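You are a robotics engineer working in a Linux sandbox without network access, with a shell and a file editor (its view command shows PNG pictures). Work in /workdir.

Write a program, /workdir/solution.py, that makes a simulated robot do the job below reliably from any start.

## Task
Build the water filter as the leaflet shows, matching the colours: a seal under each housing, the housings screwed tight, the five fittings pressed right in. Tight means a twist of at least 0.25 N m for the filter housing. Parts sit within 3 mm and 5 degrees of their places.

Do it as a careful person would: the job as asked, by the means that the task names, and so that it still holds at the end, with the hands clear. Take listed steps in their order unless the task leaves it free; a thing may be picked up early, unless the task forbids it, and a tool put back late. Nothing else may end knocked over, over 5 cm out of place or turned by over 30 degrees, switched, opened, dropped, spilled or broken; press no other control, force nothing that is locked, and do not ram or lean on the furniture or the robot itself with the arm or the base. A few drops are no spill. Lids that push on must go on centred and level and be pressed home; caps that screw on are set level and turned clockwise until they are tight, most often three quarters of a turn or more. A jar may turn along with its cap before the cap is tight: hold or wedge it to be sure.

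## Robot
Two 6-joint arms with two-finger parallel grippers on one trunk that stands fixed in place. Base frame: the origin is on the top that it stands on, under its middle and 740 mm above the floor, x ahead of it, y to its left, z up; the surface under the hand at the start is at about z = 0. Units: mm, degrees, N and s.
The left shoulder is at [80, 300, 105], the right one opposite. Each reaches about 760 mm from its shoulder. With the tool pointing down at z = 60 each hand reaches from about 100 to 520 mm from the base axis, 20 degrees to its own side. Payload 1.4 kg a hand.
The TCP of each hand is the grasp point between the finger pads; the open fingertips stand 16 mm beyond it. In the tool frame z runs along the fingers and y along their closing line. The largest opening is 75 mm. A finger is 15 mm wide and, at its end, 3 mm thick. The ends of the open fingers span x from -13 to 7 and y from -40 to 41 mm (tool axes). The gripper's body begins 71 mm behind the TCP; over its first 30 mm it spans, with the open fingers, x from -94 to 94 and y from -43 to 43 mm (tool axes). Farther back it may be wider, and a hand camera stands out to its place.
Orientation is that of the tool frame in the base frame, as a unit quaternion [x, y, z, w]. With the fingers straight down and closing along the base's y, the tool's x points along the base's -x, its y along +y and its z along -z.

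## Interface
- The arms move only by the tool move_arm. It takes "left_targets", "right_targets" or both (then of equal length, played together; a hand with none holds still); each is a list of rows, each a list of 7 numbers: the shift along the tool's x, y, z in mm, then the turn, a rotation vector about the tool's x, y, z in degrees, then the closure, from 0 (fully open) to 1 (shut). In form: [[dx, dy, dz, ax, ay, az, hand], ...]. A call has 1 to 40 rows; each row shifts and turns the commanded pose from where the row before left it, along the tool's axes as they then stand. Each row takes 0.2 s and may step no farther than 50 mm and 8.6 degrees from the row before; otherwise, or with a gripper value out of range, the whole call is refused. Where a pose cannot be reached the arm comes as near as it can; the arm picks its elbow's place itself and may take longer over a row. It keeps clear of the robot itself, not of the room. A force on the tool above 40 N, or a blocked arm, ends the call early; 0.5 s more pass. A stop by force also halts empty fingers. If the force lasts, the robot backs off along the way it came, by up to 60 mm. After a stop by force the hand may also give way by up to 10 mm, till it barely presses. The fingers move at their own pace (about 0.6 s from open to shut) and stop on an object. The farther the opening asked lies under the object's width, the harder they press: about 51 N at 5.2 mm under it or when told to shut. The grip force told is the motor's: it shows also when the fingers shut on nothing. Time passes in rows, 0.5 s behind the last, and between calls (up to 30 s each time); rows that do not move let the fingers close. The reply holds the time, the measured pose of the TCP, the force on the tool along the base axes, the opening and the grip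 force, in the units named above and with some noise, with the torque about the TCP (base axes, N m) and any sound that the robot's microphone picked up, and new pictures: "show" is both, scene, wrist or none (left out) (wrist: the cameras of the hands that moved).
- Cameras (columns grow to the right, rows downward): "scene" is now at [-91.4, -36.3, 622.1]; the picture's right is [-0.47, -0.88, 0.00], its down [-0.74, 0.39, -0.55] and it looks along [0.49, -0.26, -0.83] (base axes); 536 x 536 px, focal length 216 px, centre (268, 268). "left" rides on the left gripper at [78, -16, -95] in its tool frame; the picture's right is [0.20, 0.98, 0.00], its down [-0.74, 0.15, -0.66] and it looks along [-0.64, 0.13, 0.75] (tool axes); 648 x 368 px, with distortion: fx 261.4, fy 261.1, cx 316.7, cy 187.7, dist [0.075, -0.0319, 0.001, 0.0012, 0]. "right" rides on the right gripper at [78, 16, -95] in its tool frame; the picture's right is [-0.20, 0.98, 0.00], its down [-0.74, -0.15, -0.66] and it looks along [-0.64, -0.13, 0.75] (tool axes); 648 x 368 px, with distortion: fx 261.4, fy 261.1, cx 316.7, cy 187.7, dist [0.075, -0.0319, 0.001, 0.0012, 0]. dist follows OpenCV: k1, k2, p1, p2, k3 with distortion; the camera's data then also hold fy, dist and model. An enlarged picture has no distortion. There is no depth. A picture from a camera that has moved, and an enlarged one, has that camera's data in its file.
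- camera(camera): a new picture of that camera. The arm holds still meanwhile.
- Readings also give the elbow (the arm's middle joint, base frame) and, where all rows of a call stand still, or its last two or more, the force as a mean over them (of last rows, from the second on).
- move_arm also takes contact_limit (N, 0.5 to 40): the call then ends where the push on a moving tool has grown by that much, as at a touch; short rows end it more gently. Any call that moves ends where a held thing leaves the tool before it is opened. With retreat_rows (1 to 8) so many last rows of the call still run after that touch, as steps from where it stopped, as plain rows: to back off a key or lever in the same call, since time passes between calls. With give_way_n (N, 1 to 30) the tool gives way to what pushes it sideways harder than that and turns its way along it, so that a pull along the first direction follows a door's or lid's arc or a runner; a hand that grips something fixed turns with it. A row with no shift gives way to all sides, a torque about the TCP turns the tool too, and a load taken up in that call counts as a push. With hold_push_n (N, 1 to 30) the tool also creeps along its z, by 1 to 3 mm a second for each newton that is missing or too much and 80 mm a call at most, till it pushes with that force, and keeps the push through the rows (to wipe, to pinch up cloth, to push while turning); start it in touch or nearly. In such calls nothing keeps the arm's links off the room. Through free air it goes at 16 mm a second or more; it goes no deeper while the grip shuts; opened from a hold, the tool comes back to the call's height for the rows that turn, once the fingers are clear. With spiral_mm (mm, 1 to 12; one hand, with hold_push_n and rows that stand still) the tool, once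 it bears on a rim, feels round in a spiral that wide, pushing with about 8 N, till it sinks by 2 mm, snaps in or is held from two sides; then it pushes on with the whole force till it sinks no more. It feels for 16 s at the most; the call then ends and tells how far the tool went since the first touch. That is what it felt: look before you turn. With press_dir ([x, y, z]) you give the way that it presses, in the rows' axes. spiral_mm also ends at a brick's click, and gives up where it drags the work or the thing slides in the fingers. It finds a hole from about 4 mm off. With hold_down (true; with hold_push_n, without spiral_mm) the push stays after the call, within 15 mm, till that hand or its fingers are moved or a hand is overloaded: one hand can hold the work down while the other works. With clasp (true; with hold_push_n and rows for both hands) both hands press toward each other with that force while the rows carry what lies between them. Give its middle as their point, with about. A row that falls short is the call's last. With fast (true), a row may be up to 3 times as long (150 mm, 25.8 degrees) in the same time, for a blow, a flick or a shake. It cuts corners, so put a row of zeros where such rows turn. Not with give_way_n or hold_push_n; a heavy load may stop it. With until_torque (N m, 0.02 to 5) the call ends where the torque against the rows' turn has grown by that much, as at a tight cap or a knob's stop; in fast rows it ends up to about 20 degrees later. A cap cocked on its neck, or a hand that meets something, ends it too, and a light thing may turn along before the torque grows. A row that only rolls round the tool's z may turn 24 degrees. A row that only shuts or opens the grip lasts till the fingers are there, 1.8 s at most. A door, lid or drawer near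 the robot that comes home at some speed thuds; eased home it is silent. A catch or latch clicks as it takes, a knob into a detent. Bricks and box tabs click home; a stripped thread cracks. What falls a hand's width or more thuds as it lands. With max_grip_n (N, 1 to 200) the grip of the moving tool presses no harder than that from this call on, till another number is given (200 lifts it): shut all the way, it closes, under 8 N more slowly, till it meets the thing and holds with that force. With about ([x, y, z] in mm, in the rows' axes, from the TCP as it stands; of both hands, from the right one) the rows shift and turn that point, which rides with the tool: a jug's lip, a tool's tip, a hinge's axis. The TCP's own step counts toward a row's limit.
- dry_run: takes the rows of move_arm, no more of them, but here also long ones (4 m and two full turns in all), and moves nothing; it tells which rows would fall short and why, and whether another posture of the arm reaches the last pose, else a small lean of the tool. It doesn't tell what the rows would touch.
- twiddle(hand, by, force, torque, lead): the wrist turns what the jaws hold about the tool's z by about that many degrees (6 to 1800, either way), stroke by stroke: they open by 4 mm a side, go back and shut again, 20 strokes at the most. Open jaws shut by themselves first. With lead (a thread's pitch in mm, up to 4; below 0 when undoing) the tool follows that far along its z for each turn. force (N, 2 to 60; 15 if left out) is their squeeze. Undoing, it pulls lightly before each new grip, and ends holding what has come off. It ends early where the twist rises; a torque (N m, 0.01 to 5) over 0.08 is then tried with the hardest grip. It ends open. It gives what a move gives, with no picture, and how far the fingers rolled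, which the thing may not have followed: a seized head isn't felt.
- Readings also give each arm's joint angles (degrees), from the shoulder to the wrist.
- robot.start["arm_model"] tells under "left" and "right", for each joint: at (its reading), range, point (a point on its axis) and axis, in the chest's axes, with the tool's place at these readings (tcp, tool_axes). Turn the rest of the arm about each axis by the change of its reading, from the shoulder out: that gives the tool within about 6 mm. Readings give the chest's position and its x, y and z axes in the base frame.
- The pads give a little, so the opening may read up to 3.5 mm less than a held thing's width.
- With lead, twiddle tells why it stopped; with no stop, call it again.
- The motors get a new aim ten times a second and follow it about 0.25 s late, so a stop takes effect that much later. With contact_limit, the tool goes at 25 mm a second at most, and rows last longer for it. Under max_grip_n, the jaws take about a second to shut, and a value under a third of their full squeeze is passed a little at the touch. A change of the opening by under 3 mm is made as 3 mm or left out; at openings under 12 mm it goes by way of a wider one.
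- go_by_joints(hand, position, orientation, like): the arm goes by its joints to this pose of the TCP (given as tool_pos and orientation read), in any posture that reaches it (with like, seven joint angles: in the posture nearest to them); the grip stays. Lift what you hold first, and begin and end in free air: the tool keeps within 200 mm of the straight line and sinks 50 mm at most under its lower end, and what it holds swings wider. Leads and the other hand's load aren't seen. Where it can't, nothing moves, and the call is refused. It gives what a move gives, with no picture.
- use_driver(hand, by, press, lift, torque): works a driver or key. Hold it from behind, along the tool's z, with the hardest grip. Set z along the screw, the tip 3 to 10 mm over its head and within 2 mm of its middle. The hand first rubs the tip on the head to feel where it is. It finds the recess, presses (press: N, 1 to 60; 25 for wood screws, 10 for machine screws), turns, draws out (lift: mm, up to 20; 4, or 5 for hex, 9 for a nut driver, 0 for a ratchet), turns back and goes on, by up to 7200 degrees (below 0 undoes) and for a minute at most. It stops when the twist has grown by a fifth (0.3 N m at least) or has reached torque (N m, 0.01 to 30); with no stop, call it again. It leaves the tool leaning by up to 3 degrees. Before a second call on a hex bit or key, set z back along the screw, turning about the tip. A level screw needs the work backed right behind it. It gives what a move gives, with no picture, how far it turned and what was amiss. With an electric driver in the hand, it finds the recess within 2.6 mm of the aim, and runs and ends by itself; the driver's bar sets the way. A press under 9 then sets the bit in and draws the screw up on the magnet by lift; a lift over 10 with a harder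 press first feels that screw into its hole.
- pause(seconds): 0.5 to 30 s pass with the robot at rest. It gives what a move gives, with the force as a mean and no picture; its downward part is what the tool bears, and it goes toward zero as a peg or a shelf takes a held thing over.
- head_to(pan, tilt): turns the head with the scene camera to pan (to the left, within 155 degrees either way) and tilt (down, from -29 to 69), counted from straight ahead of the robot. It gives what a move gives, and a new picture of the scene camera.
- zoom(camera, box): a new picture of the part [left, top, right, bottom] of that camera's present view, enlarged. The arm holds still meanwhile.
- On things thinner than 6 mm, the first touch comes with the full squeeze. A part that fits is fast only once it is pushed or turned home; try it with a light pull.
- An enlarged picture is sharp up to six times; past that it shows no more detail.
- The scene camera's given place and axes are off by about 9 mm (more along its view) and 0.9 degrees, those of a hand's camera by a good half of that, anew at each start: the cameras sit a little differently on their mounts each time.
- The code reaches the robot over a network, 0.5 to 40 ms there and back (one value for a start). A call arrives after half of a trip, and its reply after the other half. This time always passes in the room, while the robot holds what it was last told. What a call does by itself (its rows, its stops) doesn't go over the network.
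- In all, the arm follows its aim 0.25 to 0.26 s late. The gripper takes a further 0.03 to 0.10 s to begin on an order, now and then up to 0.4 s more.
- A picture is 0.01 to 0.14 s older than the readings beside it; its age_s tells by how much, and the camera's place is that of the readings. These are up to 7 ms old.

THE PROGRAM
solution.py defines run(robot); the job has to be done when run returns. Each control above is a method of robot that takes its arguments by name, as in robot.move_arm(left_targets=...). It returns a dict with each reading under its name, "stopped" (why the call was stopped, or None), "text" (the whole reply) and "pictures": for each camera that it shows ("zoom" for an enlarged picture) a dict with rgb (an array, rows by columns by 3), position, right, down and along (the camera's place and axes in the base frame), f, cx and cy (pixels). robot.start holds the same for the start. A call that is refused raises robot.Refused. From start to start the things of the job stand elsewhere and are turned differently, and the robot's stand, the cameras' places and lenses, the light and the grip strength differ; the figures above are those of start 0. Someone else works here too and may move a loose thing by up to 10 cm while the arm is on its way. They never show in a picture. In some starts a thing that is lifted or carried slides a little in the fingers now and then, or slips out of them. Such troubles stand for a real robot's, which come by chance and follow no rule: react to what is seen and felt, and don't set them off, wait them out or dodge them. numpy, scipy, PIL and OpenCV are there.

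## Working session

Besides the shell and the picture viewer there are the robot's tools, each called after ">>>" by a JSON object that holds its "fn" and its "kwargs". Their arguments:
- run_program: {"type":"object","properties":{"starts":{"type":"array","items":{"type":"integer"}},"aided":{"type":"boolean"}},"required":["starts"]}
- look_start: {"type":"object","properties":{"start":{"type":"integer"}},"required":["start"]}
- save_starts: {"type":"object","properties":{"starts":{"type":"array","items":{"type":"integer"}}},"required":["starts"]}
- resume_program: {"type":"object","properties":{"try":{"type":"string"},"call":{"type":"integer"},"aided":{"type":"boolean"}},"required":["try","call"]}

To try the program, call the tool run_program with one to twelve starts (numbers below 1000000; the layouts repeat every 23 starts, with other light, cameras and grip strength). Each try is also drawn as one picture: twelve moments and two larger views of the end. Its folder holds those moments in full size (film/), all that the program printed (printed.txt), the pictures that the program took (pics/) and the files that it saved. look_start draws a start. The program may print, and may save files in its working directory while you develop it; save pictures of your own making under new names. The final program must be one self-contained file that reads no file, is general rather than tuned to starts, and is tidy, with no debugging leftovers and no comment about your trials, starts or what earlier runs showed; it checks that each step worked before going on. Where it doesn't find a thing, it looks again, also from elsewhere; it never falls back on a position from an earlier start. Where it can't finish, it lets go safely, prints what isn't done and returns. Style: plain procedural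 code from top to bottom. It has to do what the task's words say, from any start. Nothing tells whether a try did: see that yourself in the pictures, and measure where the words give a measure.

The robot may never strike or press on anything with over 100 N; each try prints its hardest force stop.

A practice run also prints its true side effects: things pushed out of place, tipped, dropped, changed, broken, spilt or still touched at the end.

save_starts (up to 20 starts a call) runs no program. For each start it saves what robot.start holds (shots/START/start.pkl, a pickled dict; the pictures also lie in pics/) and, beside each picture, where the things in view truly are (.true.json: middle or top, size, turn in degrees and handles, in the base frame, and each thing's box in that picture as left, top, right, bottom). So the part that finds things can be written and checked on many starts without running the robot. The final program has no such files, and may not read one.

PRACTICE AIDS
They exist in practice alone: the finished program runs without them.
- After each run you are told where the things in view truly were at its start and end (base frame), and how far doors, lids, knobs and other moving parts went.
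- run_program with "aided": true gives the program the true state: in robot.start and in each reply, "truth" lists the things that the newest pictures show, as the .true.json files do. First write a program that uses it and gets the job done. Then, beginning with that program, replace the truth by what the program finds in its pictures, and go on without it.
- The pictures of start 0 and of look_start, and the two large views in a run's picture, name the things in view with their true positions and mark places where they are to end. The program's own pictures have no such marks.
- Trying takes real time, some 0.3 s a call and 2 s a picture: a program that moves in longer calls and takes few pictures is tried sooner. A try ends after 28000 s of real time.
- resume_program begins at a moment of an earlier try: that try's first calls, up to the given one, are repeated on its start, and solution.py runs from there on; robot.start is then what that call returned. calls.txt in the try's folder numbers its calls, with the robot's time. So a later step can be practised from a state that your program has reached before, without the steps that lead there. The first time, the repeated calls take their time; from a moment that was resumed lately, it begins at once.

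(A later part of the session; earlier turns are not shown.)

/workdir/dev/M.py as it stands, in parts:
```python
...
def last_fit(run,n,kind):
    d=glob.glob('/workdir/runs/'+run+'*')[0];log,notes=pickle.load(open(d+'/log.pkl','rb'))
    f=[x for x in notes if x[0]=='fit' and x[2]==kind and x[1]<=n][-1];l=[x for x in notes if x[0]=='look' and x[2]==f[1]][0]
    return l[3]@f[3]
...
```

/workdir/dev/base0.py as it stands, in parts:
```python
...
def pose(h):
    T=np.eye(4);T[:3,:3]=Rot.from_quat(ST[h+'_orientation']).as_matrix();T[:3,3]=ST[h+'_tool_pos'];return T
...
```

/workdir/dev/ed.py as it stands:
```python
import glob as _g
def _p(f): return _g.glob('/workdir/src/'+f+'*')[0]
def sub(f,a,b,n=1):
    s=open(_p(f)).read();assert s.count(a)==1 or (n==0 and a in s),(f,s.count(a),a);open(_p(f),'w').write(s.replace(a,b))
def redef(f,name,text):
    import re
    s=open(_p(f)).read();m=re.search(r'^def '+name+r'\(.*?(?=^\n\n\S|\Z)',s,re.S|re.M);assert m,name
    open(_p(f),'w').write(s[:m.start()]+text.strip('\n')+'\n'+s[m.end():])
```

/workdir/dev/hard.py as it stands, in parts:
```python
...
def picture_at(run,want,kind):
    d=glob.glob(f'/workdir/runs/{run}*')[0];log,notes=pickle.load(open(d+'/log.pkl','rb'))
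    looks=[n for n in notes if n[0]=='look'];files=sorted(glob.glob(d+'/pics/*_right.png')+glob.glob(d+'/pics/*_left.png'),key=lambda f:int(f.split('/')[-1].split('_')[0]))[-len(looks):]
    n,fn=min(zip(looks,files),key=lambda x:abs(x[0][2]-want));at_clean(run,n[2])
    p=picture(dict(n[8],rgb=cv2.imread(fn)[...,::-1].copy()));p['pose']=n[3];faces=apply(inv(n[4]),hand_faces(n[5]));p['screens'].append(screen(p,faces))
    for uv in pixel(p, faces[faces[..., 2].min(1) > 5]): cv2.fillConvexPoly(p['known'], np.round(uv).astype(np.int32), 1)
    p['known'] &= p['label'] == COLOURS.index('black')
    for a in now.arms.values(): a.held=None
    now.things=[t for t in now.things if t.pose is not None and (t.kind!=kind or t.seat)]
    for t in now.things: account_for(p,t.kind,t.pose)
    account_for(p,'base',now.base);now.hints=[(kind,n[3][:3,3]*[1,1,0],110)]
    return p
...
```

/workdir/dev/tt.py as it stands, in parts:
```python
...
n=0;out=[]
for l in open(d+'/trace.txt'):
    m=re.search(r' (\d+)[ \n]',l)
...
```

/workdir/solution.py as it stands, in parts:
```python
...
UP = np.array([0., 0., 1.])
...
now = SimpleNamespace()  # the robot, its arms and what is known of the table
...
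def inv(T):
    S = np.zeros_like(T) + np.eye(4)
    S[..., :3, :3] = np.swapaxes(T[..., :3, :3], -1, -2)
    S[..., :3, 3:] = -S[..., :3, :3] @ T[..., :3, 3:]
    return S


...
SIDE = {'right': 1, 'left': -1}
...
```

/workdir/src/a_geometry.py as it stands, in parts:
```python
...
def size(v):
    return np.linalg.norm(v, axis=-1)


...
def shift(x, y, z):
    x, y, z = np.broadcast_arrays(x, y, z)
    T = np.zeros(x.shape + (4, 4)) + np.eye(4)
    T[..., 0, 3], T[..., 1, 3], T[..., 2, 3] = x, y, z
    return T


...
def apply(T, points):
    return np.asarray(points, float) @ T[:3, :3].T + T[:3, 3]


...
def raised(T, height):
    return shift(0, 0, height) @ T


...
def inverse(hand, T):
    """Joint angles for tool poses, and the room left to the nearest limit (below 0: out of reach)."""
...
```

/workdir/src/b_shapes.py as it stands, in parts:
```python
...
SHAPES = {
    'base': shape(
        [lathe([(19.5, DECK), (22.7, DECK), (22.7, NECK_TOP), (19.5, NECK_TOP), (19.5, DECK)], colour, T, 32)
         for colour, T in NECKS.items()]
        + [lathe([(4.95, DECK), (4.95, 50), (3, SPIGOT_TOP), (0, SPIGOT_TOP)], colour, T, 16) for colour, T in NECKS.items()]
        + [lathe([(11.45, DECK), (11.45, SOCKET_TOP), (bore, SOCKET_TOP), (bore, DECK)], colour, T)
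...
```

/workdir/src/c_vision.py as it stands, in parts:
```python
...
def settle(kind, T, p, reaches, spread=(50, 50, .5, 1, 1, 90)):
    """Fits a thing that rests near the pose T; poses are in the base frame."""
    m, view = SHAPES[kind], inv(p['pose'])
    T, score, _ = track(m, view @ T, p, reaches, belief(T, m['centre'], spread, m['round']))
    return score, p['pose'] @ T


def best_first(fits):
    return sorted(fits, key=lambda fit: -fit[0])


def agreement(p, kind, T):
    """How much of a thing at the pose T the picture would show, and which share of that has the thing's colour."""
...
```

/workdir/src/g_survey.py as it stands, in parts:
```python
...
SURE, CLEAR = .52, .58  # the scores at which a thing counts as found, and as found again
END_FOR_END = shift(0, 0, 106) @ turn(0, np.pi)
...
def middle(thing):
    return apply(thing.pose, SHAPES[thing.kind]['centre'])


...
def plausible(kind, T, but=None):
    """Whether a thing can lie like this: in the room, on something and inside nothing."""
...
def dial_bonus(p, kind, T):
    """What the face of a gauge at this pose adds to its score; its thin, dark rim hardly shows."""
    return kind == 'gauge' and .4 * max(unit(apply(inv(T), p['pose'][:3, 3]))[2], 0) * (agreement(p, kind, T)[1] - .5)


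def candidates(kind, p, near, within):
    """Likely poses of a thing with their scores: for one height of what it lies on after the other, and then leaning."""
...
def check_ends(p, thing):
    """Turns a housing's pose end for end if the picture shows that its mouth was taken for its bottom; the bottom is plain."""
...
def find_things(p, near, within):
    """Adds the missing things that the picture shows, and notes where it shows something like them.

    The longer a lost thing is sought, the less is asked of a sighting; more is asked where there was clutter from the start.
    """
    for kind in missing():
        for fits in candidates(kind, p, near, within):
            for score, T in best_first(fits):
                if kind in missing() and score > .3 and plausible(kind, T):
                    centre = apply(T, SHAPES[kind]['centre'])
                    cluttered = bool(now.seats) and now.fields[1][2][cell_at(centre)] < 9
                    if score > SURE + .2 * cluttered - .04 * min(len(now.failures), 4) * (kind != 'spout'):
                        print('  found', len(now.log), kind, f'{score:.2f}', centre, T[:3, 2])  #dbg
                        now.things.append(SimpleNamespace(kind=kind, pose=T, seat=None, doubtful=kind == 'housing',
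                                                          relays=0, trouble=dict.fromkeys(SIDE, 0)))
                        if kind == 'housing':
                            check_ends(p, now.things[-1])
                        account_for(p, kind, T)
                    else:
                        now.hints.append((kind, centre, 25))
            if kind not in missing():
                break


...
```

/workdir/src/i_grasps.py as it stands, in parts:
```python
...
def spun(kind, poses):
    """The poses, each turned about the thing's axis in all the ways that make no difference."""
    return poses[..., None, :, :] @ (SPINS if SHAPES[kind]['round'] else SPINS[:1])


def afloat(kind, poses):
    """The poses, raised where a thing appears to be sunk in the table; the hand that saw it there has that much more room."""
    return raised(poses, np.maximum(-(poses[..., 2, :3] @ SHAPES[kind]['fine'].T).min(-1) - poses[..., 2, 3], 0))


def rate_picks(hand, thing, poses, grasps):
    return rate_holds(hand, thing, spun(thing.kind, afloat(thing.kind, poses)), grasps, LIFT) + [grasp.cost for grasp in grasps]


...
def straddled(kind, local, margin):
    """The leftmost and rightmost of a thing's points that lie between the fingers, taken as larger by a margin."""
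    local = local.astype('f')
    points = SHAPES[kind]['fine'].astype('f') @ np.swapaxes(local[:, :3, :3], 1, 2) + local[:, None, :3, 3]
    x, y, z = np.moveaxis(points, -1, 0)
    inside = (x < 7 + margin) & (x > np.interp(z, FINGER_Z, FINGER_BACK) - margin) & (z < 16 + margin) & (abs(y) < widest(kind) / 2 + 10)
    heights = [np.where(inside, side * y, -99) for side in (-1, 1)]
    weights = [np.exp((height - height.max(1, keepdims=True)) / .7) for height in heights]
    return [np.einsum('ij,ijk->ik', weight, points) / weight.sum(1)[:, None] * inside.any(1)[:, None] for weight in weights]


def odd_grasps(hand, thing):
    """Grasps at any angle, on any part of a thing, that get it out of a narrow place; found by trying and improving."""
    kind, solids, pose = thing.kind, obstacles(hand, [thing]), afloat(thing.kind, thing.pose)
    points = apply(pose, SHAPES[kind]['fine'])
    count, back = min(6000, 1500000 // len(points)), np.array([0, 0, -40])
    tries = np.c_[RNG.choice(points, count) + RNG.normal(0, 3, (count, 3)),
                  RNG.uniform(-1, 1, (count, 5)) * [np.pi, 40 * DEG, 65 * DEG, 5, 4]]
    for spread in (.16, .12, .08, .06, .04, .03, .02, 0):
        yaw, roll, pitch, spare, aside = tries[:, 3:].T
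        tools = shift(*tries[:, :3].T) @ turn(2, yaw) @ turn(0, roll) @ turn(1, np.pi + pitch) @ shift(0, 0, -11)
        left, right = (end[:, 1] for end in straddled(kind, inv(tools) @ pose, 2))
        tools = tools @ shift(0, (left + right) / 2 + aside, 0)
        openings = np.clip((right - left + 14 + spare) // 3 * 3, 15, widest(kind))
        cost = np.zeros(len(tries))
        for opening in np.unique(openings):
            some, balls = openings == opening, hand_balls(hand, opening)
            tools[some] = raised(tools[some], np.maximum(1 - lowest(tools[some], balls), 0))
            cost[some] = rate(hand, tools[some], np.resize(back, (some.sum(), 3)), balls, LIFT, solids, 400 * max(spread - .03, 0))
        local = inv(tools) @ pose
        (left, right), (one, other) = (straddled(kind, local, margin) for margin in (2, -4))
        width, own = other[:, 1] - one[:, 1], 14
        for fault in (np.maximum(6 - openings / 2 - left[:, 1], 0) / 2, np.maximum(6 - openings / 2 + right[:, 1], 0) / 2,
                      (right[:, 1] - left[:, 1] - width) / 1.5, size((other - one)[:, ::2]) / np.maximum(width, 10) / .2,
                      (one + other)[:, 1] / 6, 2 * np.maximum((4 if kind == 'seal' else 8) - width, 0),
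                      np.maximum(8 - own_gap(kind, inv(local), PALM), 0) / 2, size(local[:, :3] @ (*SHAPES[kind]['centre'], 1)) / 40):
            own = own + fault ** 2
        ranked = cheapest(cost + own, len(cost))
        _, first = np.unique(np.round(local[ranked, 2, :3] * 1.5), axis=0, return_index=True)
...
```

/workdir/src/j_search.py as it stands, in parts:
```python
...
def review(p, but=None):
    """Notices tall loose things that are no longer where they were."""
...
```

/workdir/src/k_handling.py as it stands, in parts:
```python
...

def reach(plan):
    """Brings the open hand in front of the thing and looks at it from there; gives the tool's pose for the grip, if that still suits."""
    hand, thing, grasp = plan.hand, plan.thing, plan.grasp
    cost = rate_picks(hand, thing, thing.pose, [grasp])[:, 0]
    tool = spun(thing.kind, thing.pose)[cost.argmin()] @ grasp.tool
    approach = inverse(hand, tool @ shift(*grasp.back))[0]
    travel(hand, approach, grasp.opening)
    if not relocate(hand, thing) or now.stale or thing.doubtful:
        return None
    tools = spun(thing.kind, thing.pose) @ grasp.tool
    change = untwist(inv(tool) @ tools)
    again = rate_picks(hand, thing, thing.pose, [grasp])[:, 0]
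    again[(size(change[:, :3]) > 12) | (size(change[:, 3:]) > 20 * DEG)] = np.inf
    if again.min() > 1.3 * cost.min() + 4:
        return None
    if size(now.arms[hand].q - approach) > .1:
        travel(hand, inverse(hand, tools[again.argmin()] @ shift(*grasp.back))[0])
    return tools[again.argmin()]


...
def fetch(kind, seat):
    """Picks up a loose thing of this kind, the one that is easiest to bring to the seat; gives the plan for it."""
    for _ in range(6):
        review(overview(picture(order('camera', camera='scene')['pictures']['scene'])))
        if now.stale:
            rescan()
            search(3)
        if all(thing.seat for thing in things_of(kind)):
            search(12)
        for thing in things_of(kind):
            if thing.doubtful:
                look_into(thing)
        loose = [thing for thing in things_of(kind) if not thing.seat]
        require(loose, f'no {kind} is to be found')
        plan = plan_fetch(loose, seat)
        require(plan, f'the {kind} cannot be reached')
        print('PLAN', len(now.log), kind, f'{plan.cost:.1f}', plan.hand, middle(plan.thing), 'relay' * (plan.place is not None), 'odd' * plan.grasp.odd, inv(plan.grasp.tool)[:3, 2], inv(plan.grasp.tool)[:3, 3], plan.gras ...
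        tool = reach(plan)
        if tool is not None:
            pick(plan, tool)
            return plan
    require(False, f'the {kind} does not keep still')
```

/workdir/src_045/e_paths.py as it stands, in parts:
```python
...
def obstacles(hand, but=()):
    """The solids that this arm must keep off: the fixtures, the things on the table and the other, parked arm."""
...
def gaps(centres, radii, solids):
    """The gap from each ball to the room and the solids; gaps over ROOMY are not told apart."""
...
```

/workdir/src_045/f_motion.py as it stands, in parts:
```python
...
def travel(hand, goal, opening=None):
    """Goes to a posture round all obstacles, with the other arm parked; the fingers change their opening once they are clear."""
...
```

```bash
cd /workdir && cat > /tmp/e.py <<'E'
exec(open('/workdir/dev/ed.py').read())
redef('j','resight','''def refit(p, kind, T):
    """Fits a thing again, also nearer and farther, as the hand may be lower or higher than is thought; colours count too."""
    ray = apply(T, SHAPES[kind]['centre']) - p['pose'][:3, 3]
    tilt = 8 if abs(SHAPES[kind]['rests'][:, 2, 2] - T[2, 2]).min() > .03 else 2
    fits = [settle(kind, shift(*ray * rise / min(ray[2], -60)) @ T, p, [4, 2.5, 1.5, 1], (20, 20, 2.5, tilt, tilt, 90))
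            for rise in (0, -12, -6, 6)[:1 if kind == 'spout' else 4]]
    score, S = best_first([(score - .004 * abs(S - T)[2, 3], S) for score, S in fits])[0]
    return score + .3 * (agreement(p, kind, S)[1] - .5) + dial_bonus(p, kind, S), S


def resight(p, thing, enough):
    """Finds a loose thing again in a picture, where it was or near there; tells whether it did so with enough of a score.

    What it appears to lie above or under the table is the error of this hand's height there.
    """
    kind = thing.kind
    score, T = refit(p, kind, settle(kind, thing.pose, p, [10, 6, 4, 2.5], (20, 20, 1.5, 2, 2, 90))[1])
    score -= .2 * (kind == 'spout')
    for fits in candidates(kind, p, middle(thing), 130):
        near = [S for other, S in best_first(fits) if other > max(.25, score - .4) and plausible(kind, S, thing)
                and (score < .4 or size(apply(S, SHAPES[kind]['centre']) - middle(thing)) < 40)]
        for other, S in (refit(p, kind, S) for S in near[:3]):
            score, T = best_first([(score, T), (other - .05, S)])[0]
        if score > SURE + .1:
            break
    now.notes.append(('fit', len(now.log), kind, inv(p['pose']) @ T, score))  #dbg
    print('  seen', len(now.log), kind, f'{score:.2f} {agreement(p, kind, T)[1]:.2f}', apply(T, SHAPES[kind]['centre']), apply(T, SHAPES[kind]['centre']) - middle(thing), T[:3, 2], f"{apply(T, SHAPES[kind]['fine'])[:, 2].min():.1f}")  #dbg
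    if score < enough:
        return False
    points = apply(T, SHAPES[kind]['fine'])
    foot, along = points[:, 2].min(), T[:3, 2] @ thing.pose[:3, 2]
    borne = foot > 12 or foot > 0 and gaps(points - foot * UP, np.zeros(len(points)), obstacles('right', [thing])).min() < -2.5
    thing.error = 0 if borne else foot
    thing.pose = raised(T, -thing.error)
    if kind == 'housing':
        thing.pose, thing.doubtful = thing.pose @ END_FOR_END if along < 0 else thing.pose, thing.doubtful or abs(along) < .8
        check_ends(dict(p, pose=raised(p['pose'], -thing.error)), thing)
    return True
''')
s=open('/workdir/src/i_grasps.py').read()
a=s.index('def afloat');b=s.index('def rate_picks');open('/workdir/src/i_grasps.py','w').write(s[:a]+s[b:])
sub('i',"spun(thing.kind, afloat(thing.kind, poses))","spun(thing.kind, poses)")
sub('i',"afloat(thing.kind, thing.pose)","thing.pose")
sub('i',"(z < 16 + margin)","(z < 16 + 1.5 * margin)")
sub('i',"for margin in (2, -4))","for margin in (2, -3.3))")
sub('k',"def reach(plan):","def reach(plan, leniency):")
sub('k',"1.3 * cost.min() + 4:","1.3 * cost.min() + leniency:")
sub('k',"""    if size(now.arms[hand].q - approach) > .1:
        travel(hand, inverse(hand, tools[again.argmin()] @ shift(*grasp.back))[0])
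    return tools[again.argmin()]""","""    if size(now.arms[hand].q - approach) > .1:
        travel(hand, inverse(hand, tools[again.argmin()] @ shift(*grasp.back))[0])
    return raised(tools[again.argmin()], thing.error)""")
sub('k',"""    for _ in range(6):
        review(""","""    for leniency in (4, 8, 14, 22, 32, 45):
        review(""")
sub('k',"tool = reach(plan)","tool = reach(plan, leniency)")
sub('g',"relays=0, trouble","error=0, relays=0, trouble")
E
python /tmp/e.py; grep -n "afloat" src/*.py; sed -n '/^def reach/,/^def draw/p' src/k_handling.py | head -30; cat dev/debug.py
```

```text
def reach(plan, leniency):
    """Brings the open hand in front of the thing and looks at it from there; gives the tool's pose for the grip, if that still suits."""
    hand, thing, grasp = plan.hand, plan.thing, plan.grasp
    cost = rate_picks(hand, thing, thing.pose, [grasp])[:, 0]
    tool = spun(thing.kind, thing.pose)[cost.argmin()] @ grasp.tool
    approach = inverse(hand, tool @ shift(*grasp.back))[0]
    travel(hand, approach, grasp.opening)
    if not relocate(hand, thing) or now.stale or thing.doubtful:
        return None
    tools = spun(thing.kind, thing.pose) @ grasp.tool
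    change = untwist(inv(tool) @ tools)
    again = rate_picks(hand, thing, thing.pose, [grasp])[:, 0]
    again[(size(change[:, :3]) > 12) | (size(change[:, 3:]) > 20 * DEG)] = np.inf
    if again.min() > 1.3 * cost.min() + leniency:
        return None
    if size(now.arms[hand].q - approach) > .1:
        travel(hand, inverse(hand, tools[again.argmin()] @ shift(*grasp.back))[0])
    return raised(tools[again.argmin()], thing.error)


def draw_out(hand):


import pickle, time, traceback, zlib
cv2.setNumThreads(1)
np.set_printoptions(precision=1, suppress=True, linewidth=200)


def angle_between(a, b):
    return np.arccos(np.clip((a * b).sum(-1), -1, 1))


def state():
    d = {k: v for k, v in vars(now).items() if k not in ('robot', 'log', 'notes')}
    if 'scene' in d:
        d['scene'] = {k: v for k, v in d['scene'].items() if k not in ('image', 'screens', 'known')}
    return zlib.compress(pickle.dumps(d), 1)


def checkpoint(name=''):
    n = len(now.log)
    open(f'state_{n}.pkl', 'wb').write(state())
    print('==', n, name, 'cpu %.0f' % time.process_time(), 't %.0f' % max([l[2].get('time_s', 0) for l in now.log if l] + [0]), flush=True)


def dump():
    pickle.dump((now.log, now.notes), open('log.pkl', 'wb'))


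def restore(robot, path):
    vars(now).update(pickle.loads(zlib.decompress(open(path, 'rb').read())))
    now.robot, now.notes = robot, []
    vars(now).setdefault('stale', False), vars(now).setdefault('failures', []), vars(now).setdefault('goal', ('right', np.eye(4)))
    [vars(t).setdefault('doubtful', t.kind == 'housing' and not t.seat and t.pose is not None) for t in now.things], [vars(a).setdefault('width', a.opening) for a in now.arms.values()]
    for seat in now.seats:
        vars(seat).update(vars(seat_for(seat.kind, seat.colour)), **{k: v for k, v in vars(seat).items() if k in ('thing', 'snapped', 'turned', 'hand', 'sits', 'tight')})
    now.log = [None] * int(path.split('_')[-1][:-4])
    take_readings(robot.start)


def quietly(job):
    """Sends the debug prints to trace.txt and shows only the setbacks."""
    import sys
    out, sys.stdout = sys.stdout, open('trace.txt', 'w', buffering=1)
    try:
        job()
    except BaseException:
        print('CRASH', ' | '.join(l.strip() for l in traceback.format_exc().splitlines() if not set(l) <= set(' ~^'))[-600:])
    finally:
        sys.stdout = out
        dump()
        lines = [l for l in open('trace.txt') if l.startswith(('Setback', 'Not done', 'CRASH'))]
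        print(''.join([l[9:] for l in lines if l.startswith('Setback')][:6] + [l for l in lines if l.startswith('Not')][:1] + [l for l in lines if l.startswith('CRASH')]), 'calls', len(now.log), 'cpu %.0f' % time.process_time())


if 'run' in globals():
    real_run = run

    def run(robot):
        quietly(lambda: real_run(robot))
```

```bash
cd /workdir && python dev/tt.py 046_start31 1 2 seal | head -5; cat > /tmp/e.py <<'E'
exec(open('/workdir/dev/ed.py').read())
redef('j','refit','''def refit(p, thing, T):
    """Fits a thing again from the pose T, also nearer and farther, as the hand may be lower or higher than it is thought to be.

    Gives a score in which the colours count too, the pose as it is seen, and how far that lies above where the thing rests.
    """
    kind, m, points = thing.kind, SHAPES[thing.kind], apply(T, SHAPES[thing.kind]['fine'])
    floor = max(points[:, 2].min(), 0) * (gaps(points, np.zeros(len(points)), obstacles('right', [thing])).min() < 5)
    T = settle(kind, T, p, [10, 6, 4], (20, 20, 1.5, 2, 2, 90))[1]
    ray, tilt = apply(T, m['centre']) - p['pose'][:3, 3], 8 if abs(m['rests'][:, 2, 2] - T[2, 2]).min() > .03 else 2
    fits = [settle(kind, shift(*ray * rise / min(ray[2], -60)) @ T, p, [4, 2.5, 1.5, 1], (20, 20, 2.5, tilt, tilt, 90))
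            for rise in (0, -12, -6, 6)[:1 if kind == 'spout' else 4]]
    score, T = best_first([(score - .004 * abs(S - T)[2, 3], S) for score, S in fits])[0]
    return score + .3 * (agreement(p, kind, T)[1] - .5) + dial_bonus(p, kind, T), T, apply(T, m['fine'])[:, 2].min() - floor
''')
redef('j','resight','''def resight(p, thing, enough):
    """Finds a loose thing again in a picture, where it was or near there; tells whether it did so with enough of a score."""
    kind = thing.kind
    score, T, error = refit(p, thing, thing.pose)
    score -= .2 * (kind == 'spout')
    for fits in candidates(kind, p, middle(thing), 130):
        near = [S for other, S in best_first(fits) if other > max(.25, score - .4) and plausible(kind, S, thing)
                and (score < .4 or size(apply(S, SHAPES[kind]['centre']) - middle(thing)) < 40)]
        for other, S, height in (refit(p, thing, S) for S in near[:3]):
            if other - .05 > score:
                score, T, error = other - .05, S, height
        if score > SURE + .1:
            break
    now.notes.append(('fit', len(now.log), kind, inv(p['pose']) @ T, score))  #dbg
    print('  seen', len(now.log), kind, f'{score:.2f} {agreement(p, kind, T)[1]:.2f}', apply(T, SHAPES[kind]['centre']), apply(T, SHAPES[kind]['centre']) - middle(thing), T[:3, 2], f'{error:.1f}')  #dbg
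    if score > enough:
        along = T[:3, 2] @ thing.pose[:3, 2]
        thing.pose, thing.error = raised(T @ END_FOR_END if kind == 'housing' and along < 0 else T, -error), error
        if kind == 'housing':
            thing.doubtful = thing.doubtful or abs(along) < .8
            check_ends(dict(p, pose=raised(p['pose'], -error)), thing)
    return score > enough
''')
E
python /tmp/e.py; cat > dev/rese.py <<'E'
# re-runs resight on recorded pictures and compares with the recorded result
import sys;A=sys.argv[1:];sys.argv=['x'];exec(open('/workdir/dev/hard.py').read())
import io,contextlib,re
for a in A:
    run,step=a.split(':');d=glob.glob(f'/workdir/runs/{run}*')[0]
    L=[re.sub(r'[\[\]]',' ',l).split() for l in open(d+'/trace.txt') if l.startswith('  seen')]
    for l in L[::int(step)]:
        n,kind=int(l[1]),l[2];c=np.array(l[5:8],float);dc=np.array(l[8:11],float)
        p=picture_at(run,n,kind);T=last_fit(run,n,kind)
        if size(dc)>15: continue
        T=shift(*-dc)@T;th=SimpleNamespace(kind=kind,pose=T,seat=None,doubtful=False,relays=0,trouble=dict.fromkeys(SIDE,0));now.things.append(th);t0=time.time()
        o=io.StringIO()
        with contextlib.redirect_stdout(o): ok=resight(p,th,.58)
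        w=o.getvalue().split()
        print(run[-2:],n,kind,l[3],'>',w[3],'moved',(middle(th)-c).round(),'err',round(getattr(th,'error',99),1),'z',middle(th)[2].round(1),'%.1fs'%(time.time()-t0),flush=True)
E
export OMP_NUM_THREADS=1 OPENBLAS_NUM_THREADS=1; (timeout 570 python dev/rese.py 046_start31:4 > /tmp/s1.txt 2>&1 &  timeout 570 python dev/rese.py 045_start36:3 > /tmp/s2.txt 2>&1; wait); cat /tmp/s1.txt /tmp/s2.txt
```

```text
   TRUE 1 seal [416 -32  19] yaw 87 tilt 0 z [16.0, 21.0]
   TRUE 1 seal [ 411 -118   19] yaw 87 tilt 0 z [16.0, 21.0]
   TRUE 1 seal [ 406 -205   19] yaw 87 tilt 0 z [16.0, 21.0]
31 67 housing 0.87 > 0.89 moved [0. 0. 3.] err -4.1 z 53.6 0.4s
31 108 housing 0.66 > 0.65 moved [-0. -0.  4.] err -3.3 z 29.4 0.5s
31 159 housing 0.88 > 0.87 moved [0. 0. 3.] err -3.1 z 53.5 0.3s
31 239 bung 0.97 > 0.97 moved [ 0.  0. -0.] err 0.2 z 10.0 0.5s
31 283 bung 0.87 > 0.94 moved [ 8. -0.  2.] err -4.4 z 10.0 0.3s
31 337 bung 0.76 > 0.80 moved [0. 1. 1.] err -2.2 z 10.0 0.6s
31 410 gauge 0.62 > 0.86 moved [-0.  0.  4.] err -4.0 z 18.6 2.2s
31 456 gauge 0.55 > 0.69 moved [ -1. -19.   7.] err -10.2 z 21.9 3.7s
31 490 gauge 0.27 > 0.36 moved [ 1.  4. -0.] err 99 z 18.6 3.0s
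31 524 elbow 0.30 > 0.33 moved [11.  6.  0.] err 99 z 8.8 2.0s
31 564 elbow 0.47 > 0.70 moved [ 5. -8.  0.] err -9.4 z 8.6 0.3s
31 602 elbow 0.35 > 0.69 moved [ 7. -4. -7.] err -13.3 z 8.9 0.4s
31 630 elbow 0.35 > 0.71 moved [10. -3.  0.] err -8.7 z 8.8 0.4s
36 58 seal 0.76 > 0.80 moved [0. 1. 2.] err -3.3 z 17.7 0.1s
36 129 yellow 0.86 > 0.84 moved [ 1. -0.  4.] err -4.2 z 47.8 0.4s
36 197 housing 0.84 > 0.87 moved [-1. -0. -1.] err 1.6 z 28.6 0.3s
36 325 housing 0.99 > 1.01 moved [0. 0. 6.] err -6.6 z 28.8 0.2s
36 354 housing 0.48 > 0.71 moved [2. 1. 1.] err -4.4 z 28.2 0.3s
36 373 housing 0.89 > 0.90 moved [0. 0. 2.] err -2.8 z 53.6 0.3s
36 500 housing 0.71 > 0.72 moved [-0. -0. -2.] err 1.7 z 28.7 0.2s
36 637 bung 0.71 > 0.84 moved [3. 0. 0.] err -6.3 z 10.0 0.4s
36 675 bung 1.05 > 1.06 moved [ 0. -0. -1.] err 1.3 z 10.0 0.2s
36 694 bung 1.04 > 1.05 moved [ 0. -0. -0.] err 0.9 z 10.0 0.3s
36 747 elbow 0.66 > 0.68 moved [ 0. -1.  0.] err -1.8 z 9.0 0.4s
36 763 elbow 0.65 > 0.73 moved [15. -2.  0.] err -12.7 z 8.8 0.4s
36 782 elbow 0.77 > 0.82 moved [-0. -0.  1.] err -0.9 z 8.8 0.3s
36 806 elbow 0.67 > 0.71 moved [ 0. -1.  2.] err -2.5 z 9.3 0.4s
36 830 elbow 0.56 > 0.76 moved [ 0. -3.  1.] err -2.6 z 9.2 0.3s
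36 846 elbow 0.51 > 0.74 moved [ 1. -5.  1.] err -2.5 z 9.3 0.3s
36 856 elbow 0.74 > 0.79 moved [ 1. -0.  2.] err -4.1 z 8.7 0.4s
36 923 spout 0.58 > 0.72 moved [-0. -0. -0.] err -0.1 z 30.4 0.5s
36 969 knob 0.84 > 0.93 moved [-0.  0.  2.] err 0.9 z 14.6 0.4s
36 990 knob 0.63 > 0.61 moved [-2. -2.  1.] err -0.3 z 13.9 1.6s
36 1017 knob 0.87 > 0.89 moved [-1.  0. -1.] err 1.1 z 11.6 0.4s
```

```bash
cd /workdir && ls && ls src dev runs | head -150 && wc -l src/*.py
```

```text
build.py
dev
mont.py
pics
runs
shots
solution.py
src
src_045
start0
tab.py
dev:
L.py
M.py
W.py
armfit.py
ba.py
base0.py
crops.py
debug.py
depth.py
ed.py
fake.py
fitbase.py
fitparts.py
fitparts2.py
fits.py
hard.py
k0.py
kin0.py
l.py
land.py
leant.py
lying.py
names.py
odd.py
p1.py
p2.py
p3.py
parts0.py
pick.py
picks.py
racks.py
replay.py
rese.py
reseen.py
resume.py
room.py
s1.py
s2.py
s3.py
s4.py
s5.py
scan.py
spoutpics.pkl
stiff.py
stops.py
stress.py
sum.py
surv.pkl
t10.py
t11.py
t12.py
t3.py
top.py
tr.sh
truth.py
tt.py
vis0.py
x_fit.py
x_probe.py
zoomfit.py

runs:
002_start1
004_start1
005_start1
006_start1
007_start1
008_start0
008_start13
008_start2
008_start4
009_start1
009_start10
009_start12
009_start14
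009_start17
009_start19
009_start20
009_start22
009_start3
009_start8
010_start13
011_start0
011_start1
011_start13
012_start1
013_start1
014_start1
015_start1
016_start1
017_start1
018_start1
019_start1
020_start1
021_start1
022_start1
023_start1
024_start1
025_start1
026_start1
027_start1
027_start14
027_start22
027_start7
028_start7
029_start14
029_start15
029_start18
029_start22
029_start7
029_start9
030_start15
030_start22
030_start9
031_start22
032_start22
033_start22
034_start22
035_start22
036_start0
036_start13
036_start17
037_start22
038_start22
039_start22
040_start22
041_start22
042_start22
043_start23
043_start24
043_start25
043_start26
043_start27
043_start28
043_start29
043_start30
043_start31
043_start32
043_start33
043_start34
044_start26
045_start35
045_start36
045_start37
045_start38
045_start39
045_start40
045_start41
045_start42
   160 src/a_geometry.py
   204 src/b_shapes.py
   236 src/c_vision.py
    93 src/d_body.py
   140 src/e_paths.py
   219 src/f_motion.py
   231 src/g_survey.py
    99 src/h_calibrate.py
   261 src/i_grasps.py
   221 src/j_search.py
   158 src/k_handling.py
   278 src/l_mounting.py
    69 src/z_run.py
  2369 total
```

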